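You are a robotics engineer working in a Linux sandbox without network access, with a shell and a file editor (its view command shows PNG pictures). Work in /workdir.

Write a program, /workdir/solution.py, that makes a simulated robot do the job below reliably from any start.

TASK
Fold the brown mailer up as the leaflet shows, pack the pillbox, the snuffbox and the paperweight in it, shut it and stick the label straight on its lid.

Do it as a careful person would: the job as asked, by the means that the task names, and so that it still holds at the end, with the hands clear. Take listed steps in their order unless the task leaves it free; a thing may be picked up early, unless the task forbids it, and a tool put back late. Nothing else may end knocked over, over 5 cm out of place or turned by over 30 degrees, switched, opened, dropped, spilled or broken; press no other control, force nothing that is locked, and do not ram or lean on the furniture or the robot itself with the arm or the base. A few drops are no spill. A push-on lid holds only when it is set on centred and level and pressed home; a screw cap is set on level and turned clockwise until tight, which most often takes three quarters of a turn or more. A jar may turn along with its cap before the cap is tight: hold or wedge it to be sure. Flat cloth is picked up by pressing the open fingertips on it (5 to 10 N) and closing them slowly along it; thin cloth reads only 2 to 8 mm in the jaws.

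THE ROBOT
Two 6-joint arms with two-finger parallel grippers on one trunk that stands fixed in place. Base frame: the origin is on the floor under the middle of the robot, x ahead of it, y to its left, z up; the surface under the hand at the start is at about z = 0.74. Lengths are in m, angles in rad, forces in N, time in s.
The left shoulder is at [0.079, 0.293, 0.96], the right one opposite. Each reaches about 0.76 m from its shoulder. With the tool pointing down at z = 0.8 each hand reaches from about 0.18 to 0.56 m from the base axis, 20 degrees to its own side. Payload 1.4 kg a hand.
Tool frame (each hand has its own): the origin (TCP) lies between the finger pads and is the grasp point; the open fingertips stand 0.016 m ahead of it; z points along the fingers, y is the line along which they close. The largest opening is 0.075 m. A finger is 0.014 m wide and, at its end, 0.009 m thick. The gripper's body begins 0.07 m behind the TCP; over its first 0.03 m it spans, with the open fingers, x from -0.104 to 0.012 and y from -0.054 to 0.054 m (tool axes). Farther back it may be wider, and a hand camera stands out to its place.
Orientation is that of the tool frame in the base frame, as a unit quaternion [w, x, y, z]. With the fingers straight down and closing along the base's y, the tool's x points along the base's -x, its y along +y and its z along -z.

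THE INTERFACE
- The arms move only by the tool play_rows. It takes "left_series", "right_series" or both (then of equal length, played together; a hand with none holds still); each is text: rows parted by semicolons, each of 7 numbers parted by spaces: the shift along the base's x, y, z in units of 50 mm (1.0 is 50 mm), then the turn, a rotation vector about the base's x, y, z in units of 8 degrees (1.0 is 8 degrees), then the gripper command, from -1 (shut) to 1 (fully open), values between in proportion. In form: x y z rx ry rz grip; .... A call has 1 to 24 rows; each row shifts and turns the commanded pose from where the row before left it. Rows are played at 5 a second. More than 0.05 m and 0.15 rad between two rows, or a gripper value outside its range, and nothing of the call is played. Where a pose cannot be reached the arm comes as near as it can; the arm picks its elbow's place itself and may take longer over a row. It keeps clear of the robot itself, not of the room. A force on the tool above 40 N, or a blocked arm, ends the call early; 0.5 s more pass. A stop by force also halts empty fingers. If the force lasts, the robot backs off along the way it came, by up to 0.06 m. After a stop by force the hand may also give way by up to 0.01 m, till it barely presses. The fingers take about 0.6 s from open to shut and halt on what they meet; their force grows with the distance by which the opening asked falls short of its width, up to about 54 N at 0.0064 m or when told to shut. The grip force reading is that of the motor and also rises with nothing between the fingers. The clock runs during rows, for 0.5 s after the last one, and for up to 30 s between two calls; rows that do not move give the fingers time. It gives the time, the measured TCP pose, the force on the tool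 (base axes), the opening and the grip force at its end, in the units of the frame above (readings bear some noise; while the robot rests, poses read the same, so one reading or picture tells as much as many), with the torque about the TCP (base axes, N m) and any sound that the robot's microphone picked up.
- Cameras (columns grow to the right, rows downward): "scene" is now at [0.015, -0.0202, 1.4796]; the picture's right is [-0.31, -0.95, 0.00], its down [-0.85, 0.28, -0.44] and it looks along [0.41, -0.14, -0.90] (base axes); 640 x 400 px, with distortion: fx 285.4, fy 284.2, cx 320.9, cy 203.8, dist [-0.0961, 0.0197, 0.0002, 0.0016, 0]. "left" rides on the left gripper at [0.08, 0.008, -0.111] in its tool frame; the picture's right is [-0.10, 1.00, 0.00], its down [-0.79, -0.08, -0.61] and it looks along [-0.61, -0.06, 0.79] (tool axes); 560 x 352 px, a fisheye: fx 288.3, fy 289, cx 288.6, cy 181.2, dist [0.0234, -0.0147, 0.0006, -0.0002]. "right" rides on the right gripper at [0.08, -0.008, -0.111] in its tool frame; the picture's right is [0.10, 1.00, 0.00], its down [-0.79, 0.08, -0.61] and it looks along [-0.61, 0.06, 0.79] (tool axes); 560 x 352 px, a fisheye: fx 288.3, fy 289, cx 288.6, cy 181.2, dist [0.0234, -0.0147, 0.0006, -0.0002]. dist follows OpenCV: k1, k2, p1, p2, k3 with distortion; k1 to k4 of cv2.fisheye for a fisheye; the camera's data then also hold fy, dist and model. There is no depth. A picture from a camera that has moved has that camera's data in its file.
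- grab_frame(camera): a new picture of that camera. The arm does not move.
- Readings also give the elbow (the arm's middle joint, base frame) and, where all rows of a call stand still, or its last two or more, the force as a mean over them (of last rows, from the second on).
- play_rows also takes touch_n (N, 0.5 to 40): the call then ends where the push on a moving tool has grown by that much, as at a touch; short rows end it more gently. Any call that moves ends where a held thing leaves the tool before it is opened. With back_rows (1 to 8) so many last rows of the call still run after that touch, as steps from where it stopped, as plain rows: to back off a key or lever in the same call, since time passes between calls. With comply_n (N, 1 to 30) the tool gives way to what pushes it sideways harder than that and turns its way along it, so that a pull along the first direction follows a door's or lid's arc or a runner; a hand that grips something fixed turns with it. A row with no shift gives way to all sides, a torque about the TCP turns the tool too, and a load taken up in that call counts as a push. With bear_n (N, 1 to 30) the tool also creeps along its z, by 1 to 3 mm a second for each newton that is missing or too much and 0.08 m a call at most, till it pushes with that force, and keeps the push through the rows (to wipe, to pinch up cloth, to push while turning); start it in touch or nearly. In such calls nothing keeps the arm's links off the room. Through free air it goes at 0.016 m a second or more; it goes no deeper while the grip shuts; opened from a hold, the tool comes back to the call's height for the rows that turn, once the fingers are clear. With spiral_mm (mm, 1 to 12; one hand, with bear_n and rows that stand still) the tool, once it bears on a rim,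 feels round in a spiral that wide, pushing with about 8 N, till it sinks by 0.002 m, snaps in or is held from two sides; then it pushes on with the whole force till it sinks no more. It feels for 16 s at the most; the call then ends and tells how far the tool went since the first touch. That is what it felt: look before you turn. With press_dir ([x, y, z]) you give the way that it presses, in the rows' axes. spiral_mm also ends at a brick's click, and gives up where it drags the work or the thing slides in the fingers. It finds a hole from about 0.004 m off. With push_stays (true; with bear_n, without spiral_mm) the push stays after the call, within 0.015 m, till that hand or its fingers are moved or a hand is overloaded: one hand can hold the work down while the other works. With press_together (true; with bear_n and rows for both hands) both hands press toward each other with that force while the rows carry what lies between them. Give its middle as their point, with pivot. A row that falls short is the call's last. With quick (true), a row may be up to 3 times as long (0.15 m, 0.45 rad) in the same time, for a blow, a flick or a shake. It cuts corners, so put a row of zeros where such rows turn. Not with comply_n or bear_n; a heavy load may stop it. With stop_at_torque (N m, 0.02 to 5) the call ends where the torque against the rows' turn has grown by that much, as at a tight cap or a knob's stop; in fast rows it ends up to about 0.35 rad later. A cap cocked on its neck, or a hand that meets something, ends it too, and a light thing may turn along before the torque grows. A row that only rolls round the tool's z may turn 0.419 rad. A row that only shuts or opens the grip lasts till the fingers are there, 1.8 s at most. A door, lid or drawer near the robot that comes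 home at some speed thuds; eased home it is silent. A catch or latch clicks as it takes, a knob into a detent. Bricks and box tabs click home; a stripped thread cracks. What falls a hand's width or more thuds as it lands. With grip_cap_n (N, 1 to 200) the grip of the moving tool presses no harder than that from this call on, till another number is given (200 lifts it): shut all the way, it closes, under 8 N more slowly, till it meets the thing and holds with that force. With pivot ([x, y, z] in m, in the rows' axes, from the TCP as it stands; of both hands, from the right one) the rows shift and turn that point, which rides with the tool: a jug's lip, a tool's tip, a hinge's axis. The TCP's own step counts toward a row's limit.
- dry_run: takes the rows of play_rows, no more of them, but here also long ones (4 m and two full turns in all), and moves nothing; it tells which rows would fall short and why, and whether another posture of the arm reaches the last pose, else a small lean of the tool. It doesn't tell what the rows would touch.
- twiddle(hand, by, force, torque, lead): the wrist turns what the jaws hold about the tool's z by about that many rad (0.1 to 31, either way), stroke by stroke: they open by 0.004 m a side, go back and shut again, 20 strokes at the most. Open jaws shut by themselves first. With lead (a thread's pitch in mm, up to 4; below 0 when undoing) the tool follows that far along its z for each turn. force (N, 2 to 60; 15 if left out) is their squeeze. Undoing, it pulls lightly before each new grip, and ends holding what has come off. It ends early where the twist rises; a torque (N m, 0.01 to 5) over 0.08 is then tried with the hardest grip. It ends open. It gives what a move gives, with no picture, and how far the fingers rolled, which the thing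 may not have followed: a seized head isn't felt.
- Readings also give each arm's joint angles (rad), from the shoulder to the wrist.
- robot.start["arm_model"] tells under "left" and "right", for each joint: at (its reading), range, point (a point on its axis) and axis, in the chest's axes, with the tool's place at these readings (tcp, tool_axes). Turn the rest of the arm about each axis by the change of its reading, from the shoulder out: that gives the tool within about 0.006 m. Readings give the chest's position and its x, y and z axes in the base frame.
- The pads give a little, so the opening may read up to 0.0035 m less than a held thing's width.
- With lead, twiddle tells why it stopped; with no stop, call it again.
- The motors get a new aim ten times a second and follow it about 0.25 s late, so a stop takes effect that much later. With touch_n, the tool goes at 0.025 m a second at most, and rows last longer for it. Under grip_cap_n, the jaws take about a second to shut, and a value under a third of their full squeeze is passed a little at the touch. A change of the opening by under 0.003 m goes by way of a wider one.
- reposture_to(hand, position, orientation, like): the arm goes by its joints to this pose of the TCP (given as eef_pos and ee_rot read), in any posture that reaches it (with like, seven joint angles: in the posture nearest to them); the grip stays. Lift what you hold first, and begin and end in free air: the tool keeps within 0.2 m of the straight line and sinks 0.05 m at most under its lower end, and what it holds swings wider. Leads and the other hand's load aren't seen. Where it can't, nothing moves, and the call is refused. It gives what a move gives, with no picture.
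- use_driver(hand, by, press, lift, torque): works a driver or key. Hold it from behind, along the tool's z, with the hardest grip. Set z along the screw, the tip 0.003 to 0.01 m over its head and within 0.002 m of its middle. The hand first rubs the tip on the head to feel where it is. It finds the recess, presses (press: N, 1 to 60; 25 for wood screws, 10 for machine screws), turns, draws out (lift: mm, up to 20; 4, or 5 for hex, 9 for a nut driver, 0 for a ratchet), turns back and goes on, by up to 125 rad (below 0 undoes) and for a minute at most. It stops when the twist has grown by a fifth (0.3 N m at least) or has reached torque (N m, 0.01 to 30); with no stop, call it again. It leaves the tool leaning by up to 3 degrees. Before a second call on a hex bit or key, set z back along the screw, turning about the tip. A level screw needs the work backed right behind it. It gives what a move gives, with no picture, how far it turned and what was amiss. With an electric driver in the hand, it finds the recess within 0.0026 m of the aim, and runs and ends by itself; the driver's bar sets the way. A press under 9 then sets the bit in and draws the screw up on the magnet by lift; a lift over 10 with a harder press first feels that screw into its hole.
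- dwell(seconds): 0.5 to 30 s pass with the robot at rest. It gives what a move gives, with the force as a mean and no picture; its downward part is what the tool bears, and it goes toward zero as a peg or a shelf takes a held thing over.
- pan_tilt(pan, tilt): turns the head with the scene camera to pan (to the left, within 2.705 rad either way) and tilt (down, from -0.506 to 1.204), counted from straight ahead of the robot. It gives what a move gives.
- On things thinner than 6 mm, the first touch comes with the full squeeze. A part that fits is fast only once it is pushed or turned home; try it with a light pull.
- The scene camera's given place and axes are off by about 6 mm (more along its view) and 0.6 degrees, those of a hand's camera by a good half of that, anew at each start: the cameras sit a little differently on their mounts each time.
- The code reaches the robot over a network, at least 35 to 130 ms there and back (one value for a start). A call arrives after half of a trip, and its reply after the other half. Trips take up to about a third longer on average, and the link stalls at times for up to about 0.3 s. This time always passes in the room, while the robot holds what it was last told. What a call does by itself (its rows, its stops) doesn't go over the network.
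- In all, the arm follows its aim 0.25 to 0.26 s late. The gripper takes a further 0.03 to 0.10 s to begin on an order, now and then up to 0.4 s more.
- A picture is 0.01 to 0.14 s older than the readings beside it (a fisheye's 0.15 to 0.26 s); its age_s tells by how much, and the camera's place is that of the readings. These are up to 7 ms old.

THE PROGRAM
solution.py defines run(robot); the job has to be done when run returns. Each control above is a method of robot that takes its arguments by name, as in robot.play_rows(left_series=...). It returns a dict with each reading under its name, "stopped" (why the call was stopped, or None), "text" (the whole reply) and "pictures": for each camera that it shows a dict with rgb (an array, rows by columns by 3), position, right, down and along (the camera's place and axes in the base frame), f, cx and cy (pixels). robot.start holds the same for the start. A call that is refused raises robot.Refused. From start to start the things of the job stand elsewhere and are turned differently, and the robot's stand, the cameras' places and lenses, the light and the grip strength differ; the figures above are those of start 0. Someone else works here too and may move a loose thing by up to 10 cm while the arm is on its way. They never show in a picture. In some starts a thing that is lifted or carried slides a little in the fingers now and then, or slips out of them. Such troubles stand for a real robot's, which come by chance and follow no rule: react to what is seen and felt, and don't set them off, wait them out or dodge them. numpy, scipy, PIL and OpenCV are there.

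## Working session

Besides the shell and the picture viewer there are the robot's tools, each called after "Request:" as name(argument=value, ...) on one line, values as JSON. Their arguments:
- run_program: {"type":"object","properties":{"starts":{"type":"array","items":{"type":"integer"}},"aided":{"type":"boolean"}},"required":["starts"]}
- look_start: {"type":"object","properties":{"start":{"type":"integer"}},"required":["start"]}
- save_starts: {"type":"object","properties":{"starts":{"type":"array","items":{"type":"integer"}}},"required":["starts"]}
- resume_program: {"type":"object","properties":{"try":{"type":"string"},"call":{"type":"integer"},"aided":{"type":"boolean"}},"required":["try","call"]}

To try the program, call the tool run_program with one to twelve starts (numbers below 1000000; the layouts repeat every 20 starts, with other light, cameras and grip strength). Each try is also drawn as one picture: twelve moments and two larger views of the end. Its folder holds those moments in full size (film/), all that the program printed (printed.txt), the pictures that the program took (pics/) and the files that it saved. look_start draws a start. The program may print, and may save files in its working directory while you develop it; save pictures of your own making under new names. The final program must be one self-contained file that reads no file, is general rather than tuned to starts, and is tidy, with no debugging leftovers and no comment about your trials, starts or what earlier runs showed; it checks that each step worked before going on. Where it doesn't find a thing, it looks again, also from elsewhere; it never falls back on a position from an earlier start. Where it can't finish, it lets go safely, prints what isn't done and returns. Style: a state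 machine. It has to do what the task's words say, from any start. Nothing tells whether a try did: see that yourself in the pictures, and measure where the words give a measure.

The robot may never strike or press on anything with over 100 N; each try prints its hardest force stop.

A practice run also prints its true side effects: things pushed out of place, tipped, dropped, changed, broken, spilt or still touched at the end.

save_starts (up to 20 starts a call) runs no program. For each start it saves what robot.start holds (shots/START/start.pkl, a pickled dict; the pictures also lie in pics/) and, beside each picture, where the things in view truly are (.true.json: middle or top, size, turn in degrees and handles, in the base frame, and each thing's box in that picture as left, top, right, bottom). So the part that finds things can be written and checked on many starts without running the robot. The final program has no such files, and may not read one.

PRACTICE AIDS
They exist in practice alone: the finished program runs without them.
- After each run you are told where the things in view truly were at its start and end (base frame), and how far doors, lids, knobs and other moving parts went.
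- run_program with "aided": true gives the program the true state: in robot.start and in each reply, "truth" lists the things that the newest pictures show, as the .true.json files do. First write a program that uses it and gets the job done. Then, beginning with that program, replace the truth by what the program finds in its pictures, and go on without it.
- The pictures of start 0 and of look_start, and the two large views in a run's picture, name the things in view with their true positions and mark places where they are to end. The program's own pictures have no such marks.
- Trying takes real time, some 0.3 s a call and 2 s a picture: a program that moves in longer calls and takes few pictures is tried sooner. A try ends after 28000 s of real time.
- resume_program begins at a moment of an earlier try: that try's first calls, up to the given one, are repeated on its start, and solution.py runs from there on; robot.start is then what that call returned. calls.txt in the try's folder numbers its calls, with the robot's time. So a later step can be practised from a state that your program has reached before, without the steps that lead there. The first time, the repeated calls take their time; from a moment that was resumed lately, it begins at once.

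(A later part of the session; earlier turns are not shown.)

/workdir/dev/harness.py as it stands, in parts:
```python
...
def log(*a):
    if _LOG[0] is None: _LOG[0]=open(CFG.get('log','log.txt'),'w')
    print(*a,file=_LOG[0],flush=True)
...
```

```bash
cd /workdir; cat > dev/lg.sh <<'E'
#!/bin/bash
# lg.sh RUN FROMPATTERN NLINES
awk -v p="$2" '$0~p{f=1} f' /workdir/runs/$1/log.txt | grep -v "look:\|watch:" | sed -E 's/ +/ /g; s/\[ /[/g; s/\(the readings.*//; s/; the commanded.*//' | head -${3:-40} | cut -c1-${4:-150}
E
chmod +x dev/lg.sh; for s in 22 27 38; do echo "--- $s"; dev/lg.sh 088_start$s "== fold_tuck" 34 | sed -E 's/LFe.*Lw/Lw/; s/Lo=.*Rw/Rw/; s/Ro=.*\|/|/'; done
```

```text
--- 22
== fold_tuck from call 437 t=799 real=1468: F=89 B=87 lid=1 tuck=45 Lw=84 Rw=84 | (387
 451 come_astride:2 r[66 6 186] d[1 -1 1] g51 | F=89 B=87 lid=1 tuck=45 Lw=84 Rw=84 | (387.1 -0.9 1.3)
 455 crease_tuck:8 r[27 7 123] d[-10 -2 7] g30 | F=89 B=91 lid=7 tuck=139 Lw=84 Rw=84 | (387.1 -0.9 1.2)
 456 insist:10 r[25 9 123] d[-8 -4 7] g31 | F=89 B=91 lid=7 tuck=139 Lw=84 Rw=84 | (385.7 -0.9 0.8)
 457 insist:10 r[22 8 122] d[-4 -3 7] g32 | F=89 B=91 lid=8 tuck=138 Lw=84 Rw=84 | (385.1 -1.2 0.6)
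 458 insist:10 r[15 8 123] d[2 -3 6] g32 | F=89 B=91 lid=7 tuck=137 Lw=84 Rw=84 | (377.1 -1.3 -0.2)
 459 insist:10 r[13 9 124] d[4 -4 6] g32 | F=89 B=91 lid=7 tuck=137 Lw=84 Rw=84 | (375.0 -1.6 -0.6)
 MOVED brown mailer 39 mm [0.378, -0.041, 0.741] -84.0 0 call 461
 MOVED pillbox 39 mm [0.394, -0.088, 0.754] 127.0 0 call 461
 MOVED snuffbox 41 mm [0.365, -0.044, 0.754] 95.0 0 call 461
 MOVED paperweight 39 mm [0.379, 0.01, 0.754] -58.0 0 call 461
 461 leave_astride:2 r[18 27 193] d[0 -2 -1] g44 | F=89 B=91 tuck=81 Lw=84 Rw=84 | (377.9 -41.0 5.5)
== crease_tuck from call 450 t=822 real=1508: F=89 B=91 tuck=81 Lw=84 Rw=84 | (378.0 -
 467 come_astride:2 r[46 6 171] d[0 -1 1] g33 | F=89 B=91 tuck=81 Lw=84 Rw=84 | (378.0 -41.0 5.6)
 471 lower_lid:10 r[-42 14 91] d[13 -9 14] g25 | F=89 B=91 lid=64 tuck=104 Lw=88 Rw=88 | (370.8 -44.9 4.4)
 472 lower_lid:14 r[-44 3 68] d[1 2 -3] g24 | F=89 B=91 lid=76 tuck=100 Lw=88 Rw=88 | (378.1 -36.0 3.5)
 473 insist:10 r[-43 3 68] d[1 2 -3] g24 | F=89 B=91 lid=76 tuck=100 Lw=88 Rw=88 | (378.1 -36.0 3.5)
 474 insist:10 r[-43 5 68] d[0 0 -3] g24 | F=89 B=91 lid=76 tuck=100 Lw=88 Rw=88 | (378.1 -36.0 3.5)
 475 insist:10 r[-42 5 68] d[-1 0 -3] g24 | F=89 B=91 lid=76 tuck=100 Lw=88 Rw=88 | (378.1 -36.0 3.5)
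 476 insist:10 r[-43 4 68] d[0 1 -3] g24 | F=89 B=91 lid=76 tuck=100 Lw=88 Rw=88 | (378.1 -35.8 3.5)
 478 lower_lid:17 r[-25 6 113] d[1 -1 1] g25 | F=89 B=91 lid=76 tuck=100 Lw=88 Rw=88 | (378.0 -36.3 3.7)
 479 leave_astride:2 r[-29 26 174] d[1 -1 1] g37 | F=89 B=91 lid=76 tuck=100 Lw=88 Rw=88 | (378.0 -36.3 3.6)
== lower_lid from call 466 t=847 real=1555: F=89 B=91 lid=76 tuck=100 Lw=88 Rw=88 | (3
 485 hold_down:6 l[57 -7 49] d[4 2 -45] g0 | F=89 B=91 lid=76 tuck=100 Lw=88 Rw=88 | (378.0 -36.7 3.6)
 486 come_astride:2 r[-40 5 80] d[1 0 2] g48 | F=89 B=91 lid=76 tuck=100 Lw=88 Rw=88 | (378.0 -36.9 3.6)
 490 tuck_in:10 r[-37 2 67] d[5 3 -5] g34 | F=91 B=91 lid=74 tuck=106 Lw=88 Rw=88 | (378.7 -36.6 3.2)
 491 insist:10 r[-37 2 67] d[5 3 -5] g34 | F=91 B=91 lid=74 tuck=106 Lw=88 Rw=88 | (378.8 -36.6 3.1)
 492 insist:10 r[-37 2 67] d[5 3 -4] g34 | F=91 B=91 lid=74 tuck=106 Lw=88 Rw=88 | (378.8 -36.6 3.1)
 493 insist:10 r[-37 2 67] d[5 3 -4] g34 | F=91 B=91 lid=74 tuck=106 Lw=88 Rw=88 | (379.0 -36.6 3.0)
 494 insist:10 r[-37 2 67] d[5 3 -4] g33 | F=91 B=91 lid=74 tuck=106 Lw=88 Rw=88 | (379.0 -36.6 3.0)
 [call 495] stopped in row 3 (left hand): the force on the tool passed its limit at 40 N 
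 497 tuck_in:13 STOP r[-13 2 97] d[1 1 0] g33 | F=91 B=88 lid=46 tuck=137 Lw=87 Rw=87 | (371.7 -36.9 3.2)
 498 tuck_in:13 r[-25 2 83] d[-6 3 -9] g33 | F=91 B=89 lid=58 tuck=133 Lw=88 Rw=88 | (371.0 -37.1 3.0)
 499 insist:10 r[-30 2 78] d[-1 3 -4] g33 | F=91 B=91 lid=62 tuck=130 Lw=88 Rw=88 | (371.0 -37.2 3.0)
--- 27
== fold_tuck from call 498 t=896 real=1545: F=88 B=83 lid=7 tuck=44 Lw=82 Rw=84 | (384
 512 come_astride:2 r[66 5 186] d[0 0 1] g51 | F=88 B=83 lid=7 tuck=44 Lw=82 Rw=84 | (384.8 3.2 2.9)
 516 crease_tuck:8 r[4 8 123] d[13 -3 7] g32 | F=88 B=90 lid=30 tuck=114 Lw=82 Rw=84 | (384.9 3.3 2.9)
 517 insist:10 r[8 9 122] d[10 -4 7] g32 | F=88 B=90 lid=29 tuck=120 Lw=82 Rw=84 | (384.9 3.3 2.9)
 518 insist:10 r[16 8 125] d[1 -3 4] g32 | F=88 B=90 lid=23 tuck=127 Lw=82 Rw=84 | (384.9 3.3 2.9)
 519 insist:10 r[25 6 127] d[-8 -1 2] g31 | F=88 B=90 lid=18 tuck=126 Lw=82 Rw=84 | (390.8 4.1 4.2)
 520 insist:10 r[23 5 128] d[-6 0 2] g31 | F=88 B=90 lid=18 tuck=126 Lw=82 Rw=84 | (390.8 4.1 4.2)
 522 leave_astride:2 r[17 25 192] d[1 0 0] g43 | F=88 B=90 lid=13 tuck=74 Lw=82 Rw=84 | (390.9 4.0 3.9)
== crease_tuck from call 511 t=918 real=1575: F=88 B=90 lid=13 tuck=74 Lw=82 Rw=84 | (
 528 come_astride:2 r[27 4 168] d[3 1 1] g33 | F=88 B=90 lid=13 tuck=74 Lw=82 Rw=84 | (390.8 4.0 4.0)
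 532 lower_lid:10 r[-12 5 120] d[-18 0 -14] g26 | F=88 B=91 lid=32 tuck=119 Lw=84 Rw=84 | (389.6 3.7 3.7)
 MOVED brown mailer 24 mm [0.374, -0.014, 0.741] -87.0 0 call 533
 MOVED pillbox 24 mm [0.388, -0.066, 0.754] -7.0 0 call 533
 MOVED snuffbox 24 mm [0.363, -0.019, 0.754] -90.0 0 call 533
 MOVED paperweight 24 mm [0.374, 0.028, 0.754] 16.0 0 call 533
 [call 533] stopped in row 2 (right hand): the held thing left the tool
 536 lower_lid:13 r[-67 32 70] d[37 -27 36] g26 | F=88 B=91 lid=81 tuck=69 Lw=84 Rw=89 | (367.0 -21.4 2.5)
 536 lower_lid:13 r[-67 32 70] d[37 -27 36] g26 | F=88 B=91 lid=81 tuck=69 Lw=84 Rw=89 | (367.0 -21.4 2.5)
 MOVED brown mailer 22 mm [0.385, -0.008, 0.741] -87.0 0 call 537
 MOVED pillbox 22 mm [0.399, -0.06, 0.754] -7.0 0 call 537
 MOVED snuffbox 22 mm [0.374, -0.013, 0.754] -89.0 0 call 537
 MOVED paperweight 20 mm [0.384, 0.034, 0.754] 18.0 0 call 537
 537 lower_lid:14 r[-57 2 58] d[13 3 7] g26 | F=91 B=91 lid=84 tuck=68 Lw=89 Rw=89 | (384.8 -8.2 3.6)
 538 insist:10 r[-54 5 59] d[10 0 7] g26 | F=91 B=91 lid=84 tuck=68 Lw=89 Rw=89 | (387.4 -8.8 4.0)
 539 insist:10 r[-48 10 59] d[4 -5 7] g26 | F=91 B=91 lid=84 tuck=68 Lw=89 Rw=89 | (392.7 -9.8 5.1)
 540 insist:10 r[-48 10 59] d[4 -5 6] g26 | F=91 B=91 lid=84 tuck=68 Lw=89 Rw=89 | (392.7 -9.8 5.1)
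 541 insist:10 r[-45 10 60] d[1 -5 5] g26 | F=91 B=91 lid=83 tuck=70 Lw=89 Rw=89 | (394.8 -9.7 5.3)
 543 lower_lid:17 r[-27 6 114] d[2 -1 0] g25 | F=91 B=91 lid=53 tuck=70 Lw=88 Rw=88 | (394.8 -9.7 5.3)
 544 leave_astride:2 r[-28 25 176] d[1 0 1] g38 | F=91 B=91 lid=53 tuck=70 Lw=88 Rw=88 | (394.9 -9.7 5.3)
== lower_lid from call 527 t=948 real=1629: F=91 B=91 lid=53 tuck=70 Lw=88 Rw=88 | (39
 550 hold_down:6 l[63 -6 4] d[-2 1 -1] g0 | F=91 B=91 lid=53 tuck=70 Lw=88 Rw=88 | (393.4 -9.4 5.0)
 551 come_astride:2 r[-33 5 123] d[1 0 1] g54 | F=91 B=91 lid=53 tuck=70 Lw=88 Rw=88 | (393.4 -9.4 5.0)
 555 tuck_in:10 r[-33 7 86] d[11 -2 10] g34 | F=91 B=90 lid=73 tuck=89 Lw=88 Rw=88 | (393.9 -9.7 5.3)
 556 insist:10 r[-33 7 86] d[10 -2 9] g34 | F=91 B=90 lid=73 tuck=89 Lw=88 Rw=88 | (393.9 -9.7 5.3)
--- 38
== fold_tuck from call 429 t=812 real=1413: F=89 B=83 lid=7 tuck=44 Lw=85 Rw=85 | (388
 443 come_astride:2 r[66 3 189] d[2 2 -2] g51 | F=89 B=83 lid=7 tuck=44 Lw=85 Rw=85 | (388.0 1.6 1.8)
 447 crease_tuck:8 r[6 7 122] d[12 -2 8] g32 | F=89 B=89 lid=31 tuck=116 Lw=85 Rw=84 | (388.1 1.6 1.7)
 448 insist:10 r[9 7 122] d[9 -2 7] g32 | F=89 B=89 lid=30 tuck=119 Lw=85 Rw=84 | (388.1 1.6 1.7)
 449 insist:10 r[15 7 127] d[2 -2 3] g32 | F=89 B=89 lid=25 tuck=122 Lw=85 Rw=84 | (388.1 1.6 1.7)
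 450 insist:10 r[19 7 129] d[-2 -2 1] g32 | F=89 B=89 lid=23 tuck=125 Lw=85 Rw=84 | (388.1 1.6 1.9)
 451 insist:10 r[20 7 129] d[-2 -2 0] g32 | F=89 B=89 lid=22 tuck=126 Lw=85 Rw=84 | (388.1 1.6 1.9)
 453 leave_astride:2 r[16 26 192] d[2 -1 0] g43 | F=89 B=89 lid=13 tuck=75 Lw=85 Rw=84 | (388.6 1.6 1.7)
== crease_tuck from call 442 t=835 real=1448: F=89 B=89 lid=13 tuck=75 Lw=85 Rw=84 | (
 459 come_astride:2 r[31 4 173] d[0 1 -4] g33 | F=89 B=89 lid=13 tuck=75 Lw=85 Rw=84 | (388.6 1.6 1.6)
 463 lower_lid:10 r[-46 19 86] d[16 -14 20] g26 | F=89 B=91 lid=70 tuck=74 Lw=88 Rw=88 | (386.1 1.2 1.2)
 464 lower_lid:14 r[-54 8 58] d[10 -3 7] g26 | F=91 B=91 lid=84 tuck=66 Lw=89 Rw=89 | (386.0 1.3 0.6)
 465 insist:10 r[-51 9 59] d[7 -4 7] g26 | F=91 B=91 lid=84 tuck=66 Lw=89 Rw=89 | (387.3 1.9 1.2)
 466 insist:10 r[-50 9 58] d[6 -4 7] g26 | F=91 B=91 lid=84 tuck=66 Lw=89 Rw=89 | (389.3 2.3 1.8)
 467 insist:10 r[-48 9 59] d[4 -4 6] g26 | F=91 B=91 lid=84 tuck=66 Lw=89 Rw=89 | (390.0 2.3 1.8)
 468 insist:10 r[-47 7 61] d[3 -2 5] g25 | F=91 B=91 lid=83 tuck=70 Lw=89 Rw=89 | (390.8 2.3 1.9)
 470 lower_lid:17 r[-26 6 114] d[1 -1 0] g25 | F=91 B=91 lid=53 tuck=70 Lw=88 Rw=88 | (390.7 2.4 2.0)
 471 leave_astride:2 r[-28 27 177] d[1 -2 0] g38 | F=91 B=91 lid=53 tuck=70 Lw=88 Rw=88 | (390.8 2.3 1.9)
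== lower_lid from call 458 t=861 real=1491: F=91 B=91 lid=53 tuck=70 Lw=88 Rw=88 | (39
 477 hold_down:6 l[62 -1 3] d[-1 -4 1] g0 | F=91 B=91 lid=53 tuck=70 Lw=88 Rw=88 | (390.7 2.4 2.0)
 478 come_astride:2 r[-33 5 124] d[1 0 -1] g53 | F=91 B=91 lid=53 tuck=70 Lw=88 Rw=88 | (390.7 2.4 2.0)
 482 tuck_in:10 r[-30 7 90] d[7 -2 4] g34 | F=91 B=90 lid=74 tuck=80 Lw=88 Rw=88 | (392.3 2.3 2.8)
 483 insist:10 r[-29 7 90] d[6 -2 4] g34 | F=91 B=90 lid=75 tuck=82 Lw=88 Rw=88 | (392.3 2.3 2.8)
 484 insist:10 r[-29 7 90] d[6 -2 5] g34 | F=91 B=89 lid=75 tuck=85 Lw=88 Rw=88 | (392.3 2.3 2.8)
 485 insist:10 r[-28 7 90] d[5 -2 4] g34 | F=91 B=89 lid=75 tuck=86 Lw=88 Rw=88 | (392.3 2.3 2.8)
 486 insist:10 r[-28 7 91] d[5 -2 4] g34 | F=91 B=89 lid=75 tuck=86 Lw=88 Rw=88 | (392.3 2.3 2.8)
 487 tuck_in:13 r[-32 0 84] d[5 5 1] g33 | F=91 B=89 lid=77 tuck=83 Lw=88 Rw=88 | (392.3 2.3 2.8)
 488 insist:10 r[-32 1 84] d[5 4 1] g33 | F=91 B=89 lid=77 tuck=83 Lw=88 Rw=88 | (392.3 2.3 2.8)
 489 insist:10 r[-32 1 84] d[5 4 1] g33 | F=91 B=89 lid=77 tuck=83 Lw=88 Rw=88 | (392.3 2.3 2.8)
 490 insist:10 r[-32 1 84] d[5 4 1] g33 | F=91 B=89 lid=77 tuck=83 Lw=88 Rw=88 | (392.3 2.3 2.8)
 491 insist:10 r[-32 1 84] d[5 4 1] g33 | F=91 B=89 lid=77 tuck=83 Lw=88 Rw=88 | (392.3 2.3 2.8)
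 492 tuck_in:13 r[-37 -1 79] d[6 6 -5] g33 | F=91 B=89 lid=77 tuck=83 Lw=88 Rw=88 | (392.4 2.3 3.1)
 493 insist:10 r[-37 -1 79] d[7 6 -5] g33 | F=91 B=89 lid=77 tuck=83 Lw=88 Rw=88 | (392.4 2.3 3.1)
 494 insist:10 r[-37 -2 78] d[7 7 -4] g33 | F=91 B=89 lid=77 tuck=83 Lw=88 Rw=88 | (392.4 2.3 3.1)
```

```bash
cd /workdir; for s in 24 26 36 37 52; do echo "--- $s"; dev/lg.sh 088_start$s "== fold_tuck" 70 | awk '/slide_box/{exit} {print}' | grep -v "MOVED\|leave_as\|come_as\|hold_down" | awk '{k=$2; if(k==p && k ~ /insist/) {last=$0} else {if(last)print last; last=""; if(k !~ /insist/) print; else last=$0}; p=k}' | sed -E 's/ L[Fw].*\|/ |/; s/ \| \(/ (/; s/ from call.*:/:/; s/\| F/F/' ; done
```

```text
--- 24
== fold_tuck: F=89 B=86 lid=2 tuck=44 (391
 461 crease_tuck:8 r[23 9 124] d[-6 -4 5] g32 F=89 B=91 lid=10 tuck=135 (391.7 0.2 -0.4)
 465 insist:10 r[18 7 125] d[-1 -2 4] g32 F=89 B=91 lid=10 tuck=134 (389.8 -0.7 -0.5)
== crease_tuck: F=89 B=91 lid=2 tuck=79 (3
 477 lower_lid:10 r[-41 12 94] d[11 -7 11] g25 F=89 B=91 lid=60 tuck=101 (377.8 -39.9 3.5)
 478 lower_lid:14 r[-47 3 63] d[4 2 2] g25 F=90 B=91 lid=80 tuck=99 (384.2 -29.7 5.1)
 482 insist:10 r[-47 7 61] d[3 -2 4] g25 F=90 B=91 lid=82 tuck=97 (383.6 -30.0 5.3)
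 484 lower_lid:17 r[-26 6 113] d[2 -1 0] g25 F=90 B=91 lid=82 tuck=97 (383.7 -30.0 5.3)
== lower_lid: F=90 B=91 lid=82 tuck=97 (38
 496 tuck_in:10 r[-41 -6 63] d[9 11 -8] g33 F=91 B=91 lid=74 tuck=105 (382.1 -26.7 1.7)
 500 insist:10 r[-40 -5 63] d[8 10 -8] g33 F=91 B=91 lid=74 tuck=105 (382.4 -26.7 1.5)
 [call 501] stopped in row 4 (right hand): the held thing left the tool
 504 tuck_in:13 l[61 -4 3] d[0 -1 1] g0 r[-6 18 94] d[-22 -13 -9] g33 F=91 B=90 lid=56 tuck=131 (389.1 -39.8 18.3) t6
 504 tuck_in:13 r[-6 18 94] d[-22 -13 -9] g33 F=91 B=90 lid=56 tuck=131 (389.1 -39.8 18.3) t6
 508 insist:10 r[-25 3 87] d[-3 2 -2] g33 F=91 B=90 lid=56 tuck=128 (379.4 -30.9 16.9)
 509 tuck_in:13 r[-31 4 72] d[0 1 3] g33 F=91 B=90 lid=68 tuck=125 (379.4 -30.9 16.9)
 512 insist:10 r[-31 5 73] d[1 0 1] g33 F=91 B=90 lid=67 tuck=124 (379.4 -30.8 16.8)
 513 tuck_in:17 r[-45 9 58] d[-2 -4 0] g43 F=89 B=91 lid=92 tuck=88 (379.4 -30.7 16.8)
 515 tuck_in:19 r[-47 6 116] d[0 -1 1] g43 l[59 36 76] d[1 -1 2] g0 F=89 B=91 lid=91 tuck=88 (377.1 -30.1 16.7)
== shut_lid: F=89 B=91 lid=91 tuck=88 (377
--- 26
== fold_tuck: F=89 B=85 lid=1 tuck=45 (385
 448 crease_tuck:8 r[22 8 124] d[-5 -3 6] g31 F=89 B=91 lid=9 tuck=135 (385.8 3.4 0.7)
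 452 insist:10 r[18 7 125] d[-1 -2 5] g32 F=89 B=91 lid=10 tuck=134 (383.9 2.8 0.1)
== crease_tuck: F=89 B=91 tuck=80 (363.0 -
 464 lower_lid:10 r[-38 13 97] d[9 -8 9] g24 F=89 B=91 lid=56 tuck=118 (353.1 -11.8 -1.9)
 465 lower_lid:14 r[-52 3 59] d[9 2 7] g26 F=90 B=91 lid=83 tuck=96 (355.0 -11.2 -1.8)
 469 insist:10 r[-45 9 60] d[2 -4 5] g25 F=90 B=91 lid=82 tuck=96 (361.0 -13.7 0.0)
 471 lower_lid:17 r[-26 6 112] d[2 -1 1] g25 F=90 B=91 lid=81 tuck=97 (362.0 -14.4 0.6)
== lower_lid: F=90 B=91 lid=81 tuck=97 (36
 [call 483] stopped in row 7 (left hand): the force on the tool passed its limit at 40 N 
 485 tuck_in:10 STOP r[-46 -3 53] d[1 1 0] g33 F=90 B=90 lid=86 tuck=94 (363.8 -14.8 -2.3)
 486 tuck_in:13 r[-31 4 83] d[4 1 3] g33 F=90 B=90 lid=74 tuck=102 (367.3 -15.6 -0.8)
 490 insist:10 r[-29 5 85] d[2 0 1] g33 F=90 B=90 lid=73 tuck=102 (368.4 -15.7 -0.3)
 491 tuck_in:13 r[-31 5 74] d[1 0 1] g33 F=90 B=90 lid=80 tuck=102 (369.0 -15.6 -0.6)
 492 tuck_in:17 r[-49 13 58] d[2 -8 -1] g43 F=90 B=91 lid=92 tuck=88 (368.1 -16.7 -0.0)
 494 tuck_in:19 r[-48 7 116] d[0 -2 1] g44 l[67 40 80] d[0 0 2] g0 F=90 B=91 lid=92 tuck=88 (367.0 -15.0 0.7)
== shut_lid: F=90 B=91 lid=92 tuck=88 (367
--- 36
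== fold_tuck: F=89 B=86 lid=1 tuck=45 (392
 473 crease_tuck:8 r[25 6 123] d[-8 -1 7] g32 F=89 B=91 lid=10 tuck=136 (391.9 2.1 3.1)
 477 insist:10 r[15 8 124] d[2 -3 6] g32 F=89 B=91 lid=7 tuck=136 (383.1 -1.4 1.7)
== crease_tuck: F=89 B=91 lid=1 tuck=80 (3
 489 lower_lid:10 r[-34 9 99] d[5 -4 6] g25 F=89 B=91 lid=56 tuck=105 (382.0 -52.9 4.3)
 [call 490] stopped in row 5 (right hand): the held thing left the tool
 493 lower_lid:14 r[-52 8 55] d[9 -3 10] g25 F=89 B=91 lid=86 tuck=93 (385.3 -47.8 5.7)
 493 lower_lid:14 r[-52 8 55] d[9 -3 10] g25 F=89 B=91 lid=86 tuck=93 (385.3 -47.8 5.7)
 497 insist:10 r[-47 7 61] d[4 -2 4] g25 F=89 B=91 lid=84 tuck=96 (385.8 -47.8 5.6)
 499 lower_lid:17 r[-26 6 112] d[2 -1 1] g25 F=89 B=91 lid=83 tuck=96 (385.7 -47.9 5.8)
== lower_lid: F=89 B=91 lid=83 tuck=96 (38
 511 tuck_in:10 r[-43 1 47] d[11 4 6] g36 F=89 B=91 lid=87 tuck=95 (387.3 -46.0 4.6)
 515 insist:10 r[-42 1 47] d[10 4 6] g35 F=89 B=91 lid=87 tuck=95 (387.7 -46.0 4.6)
 516 tuck_in:13 r[-25 26 75] d[-2 -21 11] g34 F=90 B=90 lid=88 tuck=92 (394.0 -59.8 21.4) t10
 520 insist:10 r[-29 -3 90] d[2 8 -5] g34 F=90 B=90 lid=88 tuck=92 (392.8 -57.6 19.1) t16
 521 tuck_in:13 r[-35 -3 78] d[5 8 -3] g34 F=90 B=90 lid=88 tuck=92 (392.5 -56.9 18.2) t8
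 525 insist:10 r[-35 4 72] d[4 1 2] g33 F=91 B=89 lid=89 tuck=92 (391.3 -57.1 18.1) t6
 526 tuck_in:17 r[-47 14 57] d[0 -9 0] g43 F=91 B=90 lid=93 tuck=86 (387.0 -58.2 17.8)
 528 tuck_in:19 r[-46 7 117] d[-1 -2 1] g43 l[60 33 78] d[1 2 1] g0 F=91 B=90 lid=93 tuck=87 (383.2 -57.8 18.2)
== shut_lid: F=91 B=90 lid=93 tuck=87 (383
--- 37
== fold_tuck: F=89 B=86 lid=1 tuck=45 (389
 456 crease_tuck:8 r[21 7 124] d[-4 -2 5] g31 F=89 B=91 lid=11 tuck=135 (389.8 0.4 0.7)
 460 insist:10 r[18 6 125] d[-1 -1 5] g32 F=89 B=91 lid=11 tuck=135 (389.0 0.1 0.7)
== crease_tuck: F=89 B=91 lid=2 tuck=80 (3
 472 lower_lid:10 r[-14 6 117] d[-16 -1 -12] g25 F=89 B=91 lid=32 tuck=129 (379.1 -47.8 1.2)
 473 lower_lid:13 r[-69 30 69] d[40 -25 37] g28 F=89 B=91 lid=82 tuck=97 (359.6 -65.4 0.8)
 474 lower_lid:14 r[-59 10 51] d[16 -5 15] g25 F=89 B=91 lid=89 tuck=90 (373.0 -53.8 -0.0)
 478 insist:10 r[-40 4 68] d[-4 1 -3] g25 F=89 B=91 lid=89 tuck=91 (386.4 -49.9 2.2)
 480 lower_lid:17 r[-26 6 113] d[2 -1 0] g25 F=89 B=91 lid=89 tuck=91 (386.4 -49.9 2.2)
== lower_lid: F=89 B=91 lid=89 tuck=91 (38
--- 52
== fold_tuck: F=89 B=85 lid=1 tuck=46 (389
 453 crease_tuck:8 r[25 10 123] d[-8 -5 6] g32 F=89 B=91 lid=9 tuck=135 (389.7 33.6 1.6)
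 457 insist:10 r[17 7 125] d[0 -2 5] g32 F=89 B=91 lid=9 tuck=134 (384.2 33.4 1.7)
== crease_tuck: F=89 B=91 lid=1 tuck=80 (3
 469 lower_lid:10 r[-50 20 82] d[20 -15 23] g25 F=89 B=91 lid=72 tuck=80 (387.0 -25.3 2.9)
 470 lower_lid:14 r[-52 5 59] d[9 0 6] g25 F=91 B=91 lid=83 tuck=72 (390.3 -23.9 4.5)
 474 insist:10 r[-45 9 60] d[2 -4 5] g25 F=91 B=91 lid=83 tuck=73 (395.3 -23.1 5.7)
 476 lower_lid:17 r[-26 7 113] d[2 -2 0] g25 F=91 B=91 lid=53 tuck=74 (396.2 -23.2 6.1)
== lower_lid: F=91 B=91 lid=53 tuck=74 (39
 488 tuck_in:10 r[-19 7 97] d[-3 -2 -2] g34 F=91 B=90 lid=58 tuck=122 (396.3 -23.7 6.1)
 492 insist:10 r[-22 6 96] d[-1 -1 0] g34 F=91 B=90 lid=58 tuck=118 (396.3 -23.7 6.1)
 493 tuck_in:13 r[-28 6 83] d[1 -1 2] g33 F=91 B=90 lid=64 tuck=115 (395.9 -23.7 6.1)
 497 insist:10 r[-28 6 83] d[0 -1 2] g33 F=91 B=90 lid=64 tuck=115 (395.9 -23.7 6.1)
 498 tuck_in:13 r[-28 5 75] d[-2 0 -1] g33 F=91 B=90 lid=69 tuck=119 (395.9 -23.7 6.1)
 499 insist:10 r[-29 5 74] d[-1 0 0] g33 F=91 B=90 lid=69 tuck=118 (395.9 -23.7 6.1)
 500 tuck_in:17 r[-47 10 57] d[0 -5 0] g42 F=90 B=91 lid=92 tuck=88 (395.7 -23.8 5.9)
 502 tuck_in:19 r[-48 7 118] d[1 -2 -1] g43 l[61 34 78] d[0 1 1] g0 F=90 B=91 lid=92 tuck=88 (392.4 -22.7 6.8)
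== shut_lid: F=90 B=91 lid=92 tuck=88 (392
```

```bash
cd /workdir; cat src/g_sides.py; echo; echo "--- 28"; dev/lg.sh 088_start28 "== fold_ears" 200 200 | tail -n 22 | sed -E 's/L[FB]e=[0-9-]+ //g' | cut -c1-170
```

```text
# ------------------------------------------------------ ears and side walls

EAR_WAY = {'front': {-20: (42, 9, 8, 0.07, 0.5, -75, -20, 15, 0),
                     20: (41, 9, 9, 0.07, 0.7, -75, -20, 17, 0),
                     45: (39, 9, 10, 0.07, 0.6, -75, -18, 20, 0),
                     90: (37, 6, 12, 0.08, 0.3, -75, -5, 22, 0),
                     125: (35, 8, 14, 0.08, 0.2, -80, 4, 26, 0),
                     160: (35, 9, 14, 0.09, 0.2, -80, 6, 27, 0)},
           'back': {-20: (42, 22, 13, 0.06, 0.5, -40, -28, 37, 0),
                    0: (40, 18, 13, 0.06, 0.5, -40, -28, 35, 0),
                    45: (37, 8, 13, 0.06, 0.4, -42, -35, 34, 0),
                    90: (35, 7, 14, 0.07, 0.2, -55, -38, 25, 0),
                    125: (35, 8, 15, 0.08, 0.2, -68, -36, 10, 0),
                    150: (35, 8, 15, 0.08, 0.2, -70, -36, 5, 0)}}
EAR_TOP, EAR_WALL = {'front': 132, 'back': 142}, {'front': 90, 'back': 80}


def fold_ears(rig, mailer, hand, walls):
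    """Sweep one side's ears of these walls far into the box, so that they spring back to square."""
    side = mailer.side(hand)
    hold_down(rig, mailer.side(OTHER[hand]), (-3, 180, 3), tilted(108, 16), 18, 50)
    for wall in walls:
        press_over(rig, side, ear_flap(wall, min(mailer[wall], EAR_WALL[wall])), EAR_WAY[wall], mailer[f'{hand} {wall} ear'], EAR_TOP[wall], 5)
        rig.move(hand, [side.pose((-40, 190, 130), (-30, -10, 25))], 0.15)
    rig.play({OTHER[hand]: let_up(rig, OTHER[hand], 0.09 * EZ)})


SIDE_U, ROLL_REACH = 3, 28
SIDE_FLAP = Flap((SIDE_U, OUTER_V, CARD / 2), EY, TIP_V + 2 - OUTER_V)
CREASE = [(3, 0, 5.3, -3), (8, 0.3, 5.3, -8), (14, 1, 5.3, -14), (21, 2.5, 5.3, -20), (29, 3.3, 5.3, -22), (34, 3.5, 5.3, -20)]
RAISE = [(7, 0.5, 3.5, 8), (12, 1, 4, 9), (18, 2, 4, 11), (25, 3, 3.5, 13), (33, 4, 2.8, 16), (42, 5, 2, 19), (52, 6, 1.2, 22),
         (64, 7, 0.6, 24), (76, 8, 0.4, 26), (88, 9, 0.4, 26), (100, 10, 0.4, 26)]
ROLL = [(22, 32, 29, 30, None, 0, 0), (45, 34, 31, 32, None, 0.5, 0), (65, 38, 33, 34, None, 1.5, 0), (82, 42, 34, 36, 12, 1.8, 0.6),
        (92, 52, 35, 36, 24, 2.5, 2), (92, 76, 35, 30, 8, 2.5, 5), (92, 95, 36, 22, 0, 2.5, 6), (92, 120, 37, 12, -1, 2.5, 5.5),
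        (92, 145, 37, 4, -1, 2, 3), (92, 160, 37, 1, -1, 2, 2)]


def hold_floor(rig, side):
    hold_down(rig, side, (-1, 39, 3), (96, -15, 29), 16, 0, 90)


def leave_floor(rig, side):
    legs = [Leg(None, push=NO_PUSH), side.pose((-1, 55, 35), (96, -15, 32)), side.pose((-10, 95, 100), (96, -15, 36)), side.pose((-20, 190, 150), (70, -10, 25))]
    rig.move(side.hand, legs, 0.15)


def crease_side(rig, side):
    """Lift a flat side strip by its cut edge, so that it keeps a kink and its edge stays off the table."""
    att, down = (0, -23, 0), -1.2 * EZ
    foot = SIDE_FLAP.point(0) * (1, 1, 0) + side.reach(att, -EY) * EY + (side.reach(att, -EZ) - 0.3) * EZ
    rig.play({side.hand: rig.swing(side.hand, side.pose(foot + (0, 15, 60), att), 0)})
    legs = [side.leg(foot + (0, 7, 10), att), side.leg(foot + 3 * EY, att, down), side.leg(foot - 2 * EY, att, down - 3 * EY)]
    stroke(rig, side.hand, legs + [side.leg(foot - EY, att, down + (rub, -4.5, 0)) for rub in (3, -3, 0)], 0.04)
    offset = side.local(rig.tip(side.hand).p) - SIDE_FLAP.point(0)
    legs = [side.leg(SIDE_FLAP.point(angle, SIDE_FLAP.radius - short) + offset, (0, -23, lean),
                     SIDE_FLAP.push(angle, 1.6 * min(1, angle / 20), bite)) for angle, short, bite, lean in CREASE]
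    stroke(rig, side.hand, legs)
    rig.robot.dwell(seconds=1.5)
    stroke(rig, side.hand, [legs[3]._replace(push=NO_PUSH), side.pose(SIDE_FLAP.point(12) + 16 * EY, att)], 0.08)


def raise_side(rig, side):
    """Carry a side strip's kinked edge up on a fingertip till the wall nearly stands, and let it spring back."""
    att = (0, -20, 8)
    foot = SIDE_FLAP.point(0) + (side.reach(att, -EY) - 3) * EY + 5 * EZ
    rig.play({side.hand: rig.swing(side.hand, side.pose(foot + (0, 22, 35), att), 0)})
    stroke(rig, side.hand, [side.leg(foot + (0, 12, 3), att), side.leg(foot, att, -3.5 * EY)], 0.06)
    offset = side.local(rig.tip(side.hand).p) - SIDE_FLAP.point(RAISE[0][0])
    legs = [side.leg(SIDE_FLAP.point(angle, SIDE_FLAP.radius - short) + offset * (1, 1, 1 - angle / 130), (0, -20 - max(0, angle - 46) / 5, lean),
                     SIDE_FLAP.push(angle, 1.6 * min(1, (angle - 5) / 14), bite)) for angle, short, bite, lean in RAISE]
    stroke(rig, side.hand, legs)
    rig.robot.dwell(seconds=2)
    stroke(rig, side.hand, [leg._replace(push=NO_PUSH) for leg in legs[-2:-7:-1]] + [legs[-6].pose.shifted(side.vector((0, 8, -5)) * MM)], 0.1)


def strip_point(outer, bend, reach, behind=0.0):
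    """A point by a side wall's inner panel, `reach` from its hinge, with the wall folded by these angles."""
    strip = Flap((SIDE_U, OUTER_V, CARD / 2), EY, TOP_V - OUTER_V)
    hinge = strip.point(outer) + (INNER_V - TOP_V) * strip.radial(outer + min(0.8 * bend, 92))
    return hinge + reach * strip.radial(outer + bend) - behind * strip.radial(outer + bend + 90)


def roll_leg(side, outer, bend, back, lean, clear, inward, down):
    """The inner fingertip on the inner panel's back, the other one `clear` of the upright wall, or shut."""
    axes = side.box.R @ about(EX, -side.sign * lean) @ attitude(0, back, 180)
    point = strip_point(outer, bend, ROLL_REACH, 4.8)
    gap = 0 if clear is None else max(0, (OUTER_V + CARD / 2 + clear - point[1]) / cosd(lean) - 3.3)
    shift = axes[:, 1] * side.sign * (gap / 2 + 3.3) + 3 * axes[:, 2]
    return Leg(Pose(side.pose(point, (0, 0, 0)).p + shift * MM, axes), gap * MM, side.wrench((0.4 * down, -inward, -down)))


def roll_side(rig, side, again):
    """Roll a raised side strip over the ears and squeeze its tab along the floor into the slot."""
    legs = [roll_leg(side, *key) for key in ROLL[4 * again:]]
    first = legs[0].pose.shifted(side.vector((0, 25, -6) if again else (0, 12, 0)) * MM)
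    rows = rig.swing(side.hand, first * Pose((0, 0, -0.07)), 0.07 * again)
    rig.play({side.hand: rows + rig.line(side.hand, [first], after=rows[-1])})
    stroke(rig, side.hand, legs[:-2])
    rig.robot.dwell(seconds=4)
    stroke(rig, side.hand, legs[-2:])


def lock_side(rig, side):
    """Squeeze a rolled wall, and rock the hand so that the inner finger drives the tab down. Tells whether it clicked."""
    def leg(lean, down=0.0, twist=0.0, gap=0, z=26):
        leg = side.leg((SIDE_U, EAR_V + 0.5, z), (0, -35, lean), (0.2 * down, 0, -down), gap)
        return leg._replace(push=leg.push + np.r_[0, 0, 0, side.box.R @ EX * side.sign * twist])

    clicks, other = rig.clicks, Side(side.box, OTHER[side.hand])
    rig.move(side.hand, [leg(0)])
    rig.grip(side.hand, 0)
    leave_floor(rig, other)
    for lean, twist in ((-3, 1.0), (-7, 1.6), (-12, 1.6), (-17, 1.6)):
        if rig.clicks == clicks:
            rig.move(side.hand, [leg(lean, 10, twist)])
    locked = rig.clicks > clicks
    gap = 22 if locked else 70
    rig.grip(side.hand, 0, grip_cap_n=22)
    rig.move(side.hand, [leg(-3, 4)])
    rig.grip(side.hand, 0.016)
    rig.move(side.hand, [leg(0, gap=gap, z=30)], grip_cap_n=200)
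    rig.move(side.hand, [side.leg((SIDE_U - 25, EAR_V, 100), (0, -33, 0))], 0.1)
    return locked


def nudge_walls(rig, side, back):
    """Push the front wall and pull the back wall upright, where the friction in their creases keeps them."""
    att = (0, -20, 15)
    front = np.array([-WALL_U - CARD / 2 - side.reach(att, EX), 60, 46])
    rows = rig.swing(side.hand, side.pose(front + (-25, 10, 45), att), 0)
    rows += rig.line(side.hand, [side.leg(front - 20 * EX, att)], after=rows[-1])
    rig.play({side.hand: rows})
    stroke(rig, side.hand, [side.leg(front + 2 * EX, att, 3 * EX)], 0.03)
    stroke(rig, side.hand, [side.leg(front - 12 * EX, att)], 0.02)
    hook, wing = (-10, -15, 42), Flap((WALL_U, 116, CARD / 2), EX, 108)
    behind, out = wing.point(back, behind=22), 42 * EY
    legs = [side.pose(front + (-25, 30, 45), att), side.pose((0, 165, 125), hook), side.pose(behind + out, hook), side.pose(behind, hook)]
    rig.move(side.hand, legs, 0.15)
    stroke(rig, side.hand, [side.leg(wing.point(98, behind=7), hook, -0.7 * EX)], 0.05)
    stroke(rig, side.hand, [side.leg(wing.point(84, behind=12), hook)], 0.025)
    rig.move(side.hand, [side.pose(wing.point(84, behind=12) + out, hook), side.pose((3, 220, 90), (0, -20, 20))], 0.15)

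--- 28
 280 lock_side:12 r[9 96 36] d[-6 0 -10] g9 | F=86 B=88 lid=1 RFe=90 RBe=90 Rw=1 Ro=90 Rt=80 Ri=100 | (415.2 59.2 -0.8)
 281 lock_side:15 r[9 96 36] d[-6 -1 -10] g11 | F=86 B=88 lid=1 RFe=90 RBe=90 Rw=1 Ro=90 Rt=80 Ri=100 | (415.2 59.2 -0.8)
 282 lock_side:16 r[11 92 36] d[-8 3 -10] g8 | F=86 B=88 lid=1 RFe=90 RBe=90 Rw=1 Ro=90 Rt=80 Ri=100 | (415.3 59.2 -0.8)
 283 lock_side:17 r[3 98 28] d[0 -2 -2] g16 | F=86 B=88 lid=1 RFe=89 RBe=89 Rw=1 Ro=90 Rt=81 Ri=98 | (414.7 56.2 -1.0)
 284 lock_side:18 r[0 99 28] d[3 -3 2] g21 | F=86 B=88 lid=1 RFe=89 RBe=89 Rw=1 Ro=90 Rt=81 Ri=98 | (414.7 55.9 -1.0)
 285 lock_side:19 r[-23 97 101] d[1 -2 -1] g21 | F=86 B=88 lid=1 RFe=89 RBe=89 Rw=1 Ro=90 Rt=81 Ri=98 | (414.7 55.9 -1.0)
 MOVED brown mailer 232 mm [0.36, 0.175, 0.933] -33.0 33 call 286
== fold_sides from call 268 t=553 real=1002: F=81 B=82 RFe=89 RBe=89 Rw=1 Ro=90 Rt=81 Ri=100 | (366.7 180.1 60.2) t33
 MOVED brown mailer 124 mm [0.33, 0.23, 0.825] -15.0 74 call 291
 [call 291] None ['heard: thud']
 292 hold_down:6 r[-6 37 2] d[5 2 1] g0 | F=82 B=82 Lo=1 RFe=90 RBe=90 Rw=1 Ro=90 Rt=79 Ri=100 | (338.0 248.5 87.1) t74
 [call 293] None ["left hand out of reach, approached as far as the arm can: row 11 (row 11: the arm would meet the robot's body; short by 0.019 m and 0.122 rad)"]
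 293 crease_side:4 STOP l[4 137 146] d[-12 66 -43] g0 | F=91 B=82 Lo=10 Lt=6 Li=3 RFe=90 RBe=90 Rw=1 Ro=90 Rt=79 Ri=100 | (340.3 253.5 85.5) t74
 MOVED brown mailer 57 mm [0.372, 0.211, 0.79] -18.0 72 call 294
 MOVED pillbox 22 mm [0.488, 0.386, 0.751] 102.0 0 call 294
 [call 294] None ["left hand out of reach, approached as far as the arm can: row 6 (row 6: the arm would meet the robot's body; short by 0.004 m and 0.017 rad)"]
 294 crease_side:6 STOP l[-5 199 75] d[2 16 -15] g0 r[-6 37 2] d[5 2 1] g0 | F=91 B=82 RFe=90 RBe=90 Rw=1 Ro=90 Rt=79 Ri=100 | (377.3 229.2 80.1) t72
 295 crease_side:10 l[-6 118 150] d[1 58 -11] g0 r[-6 36 2] d[5 3 1] g0 | F=91 B=82 RFe=90 RBe=90 Rw=1 Ro=90 Rt=79 Ri=100 | (377.3 229.2 80.1) t72
 [call 297] None ["left hand out of reach, approached as far as the arm can: row 8 (row 8: the arm would meet the robot's body; short by 0.012 m and 0.052 rad)"]
 297 crease_side:12 STOP l[0 203 70] d[2 20 -31] g0 r[-6 37 2] d[5 2 1] g0 | F=91 B=82 RFe=90 RBe=90 Rw=1 Ro=90 Rt=79 Ri=100 | (375.9 224.6 77.5) t72
FAILURE fold_sides the right hand cannot reach [0.5 0.1 0.9]
spent {'play_rows': (205, 705), 'pan_tilt': (3, 8), 'grab_frame': (76, 175), 'dwell': (11, 88), 'reposture_to': (2, 3)}
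```

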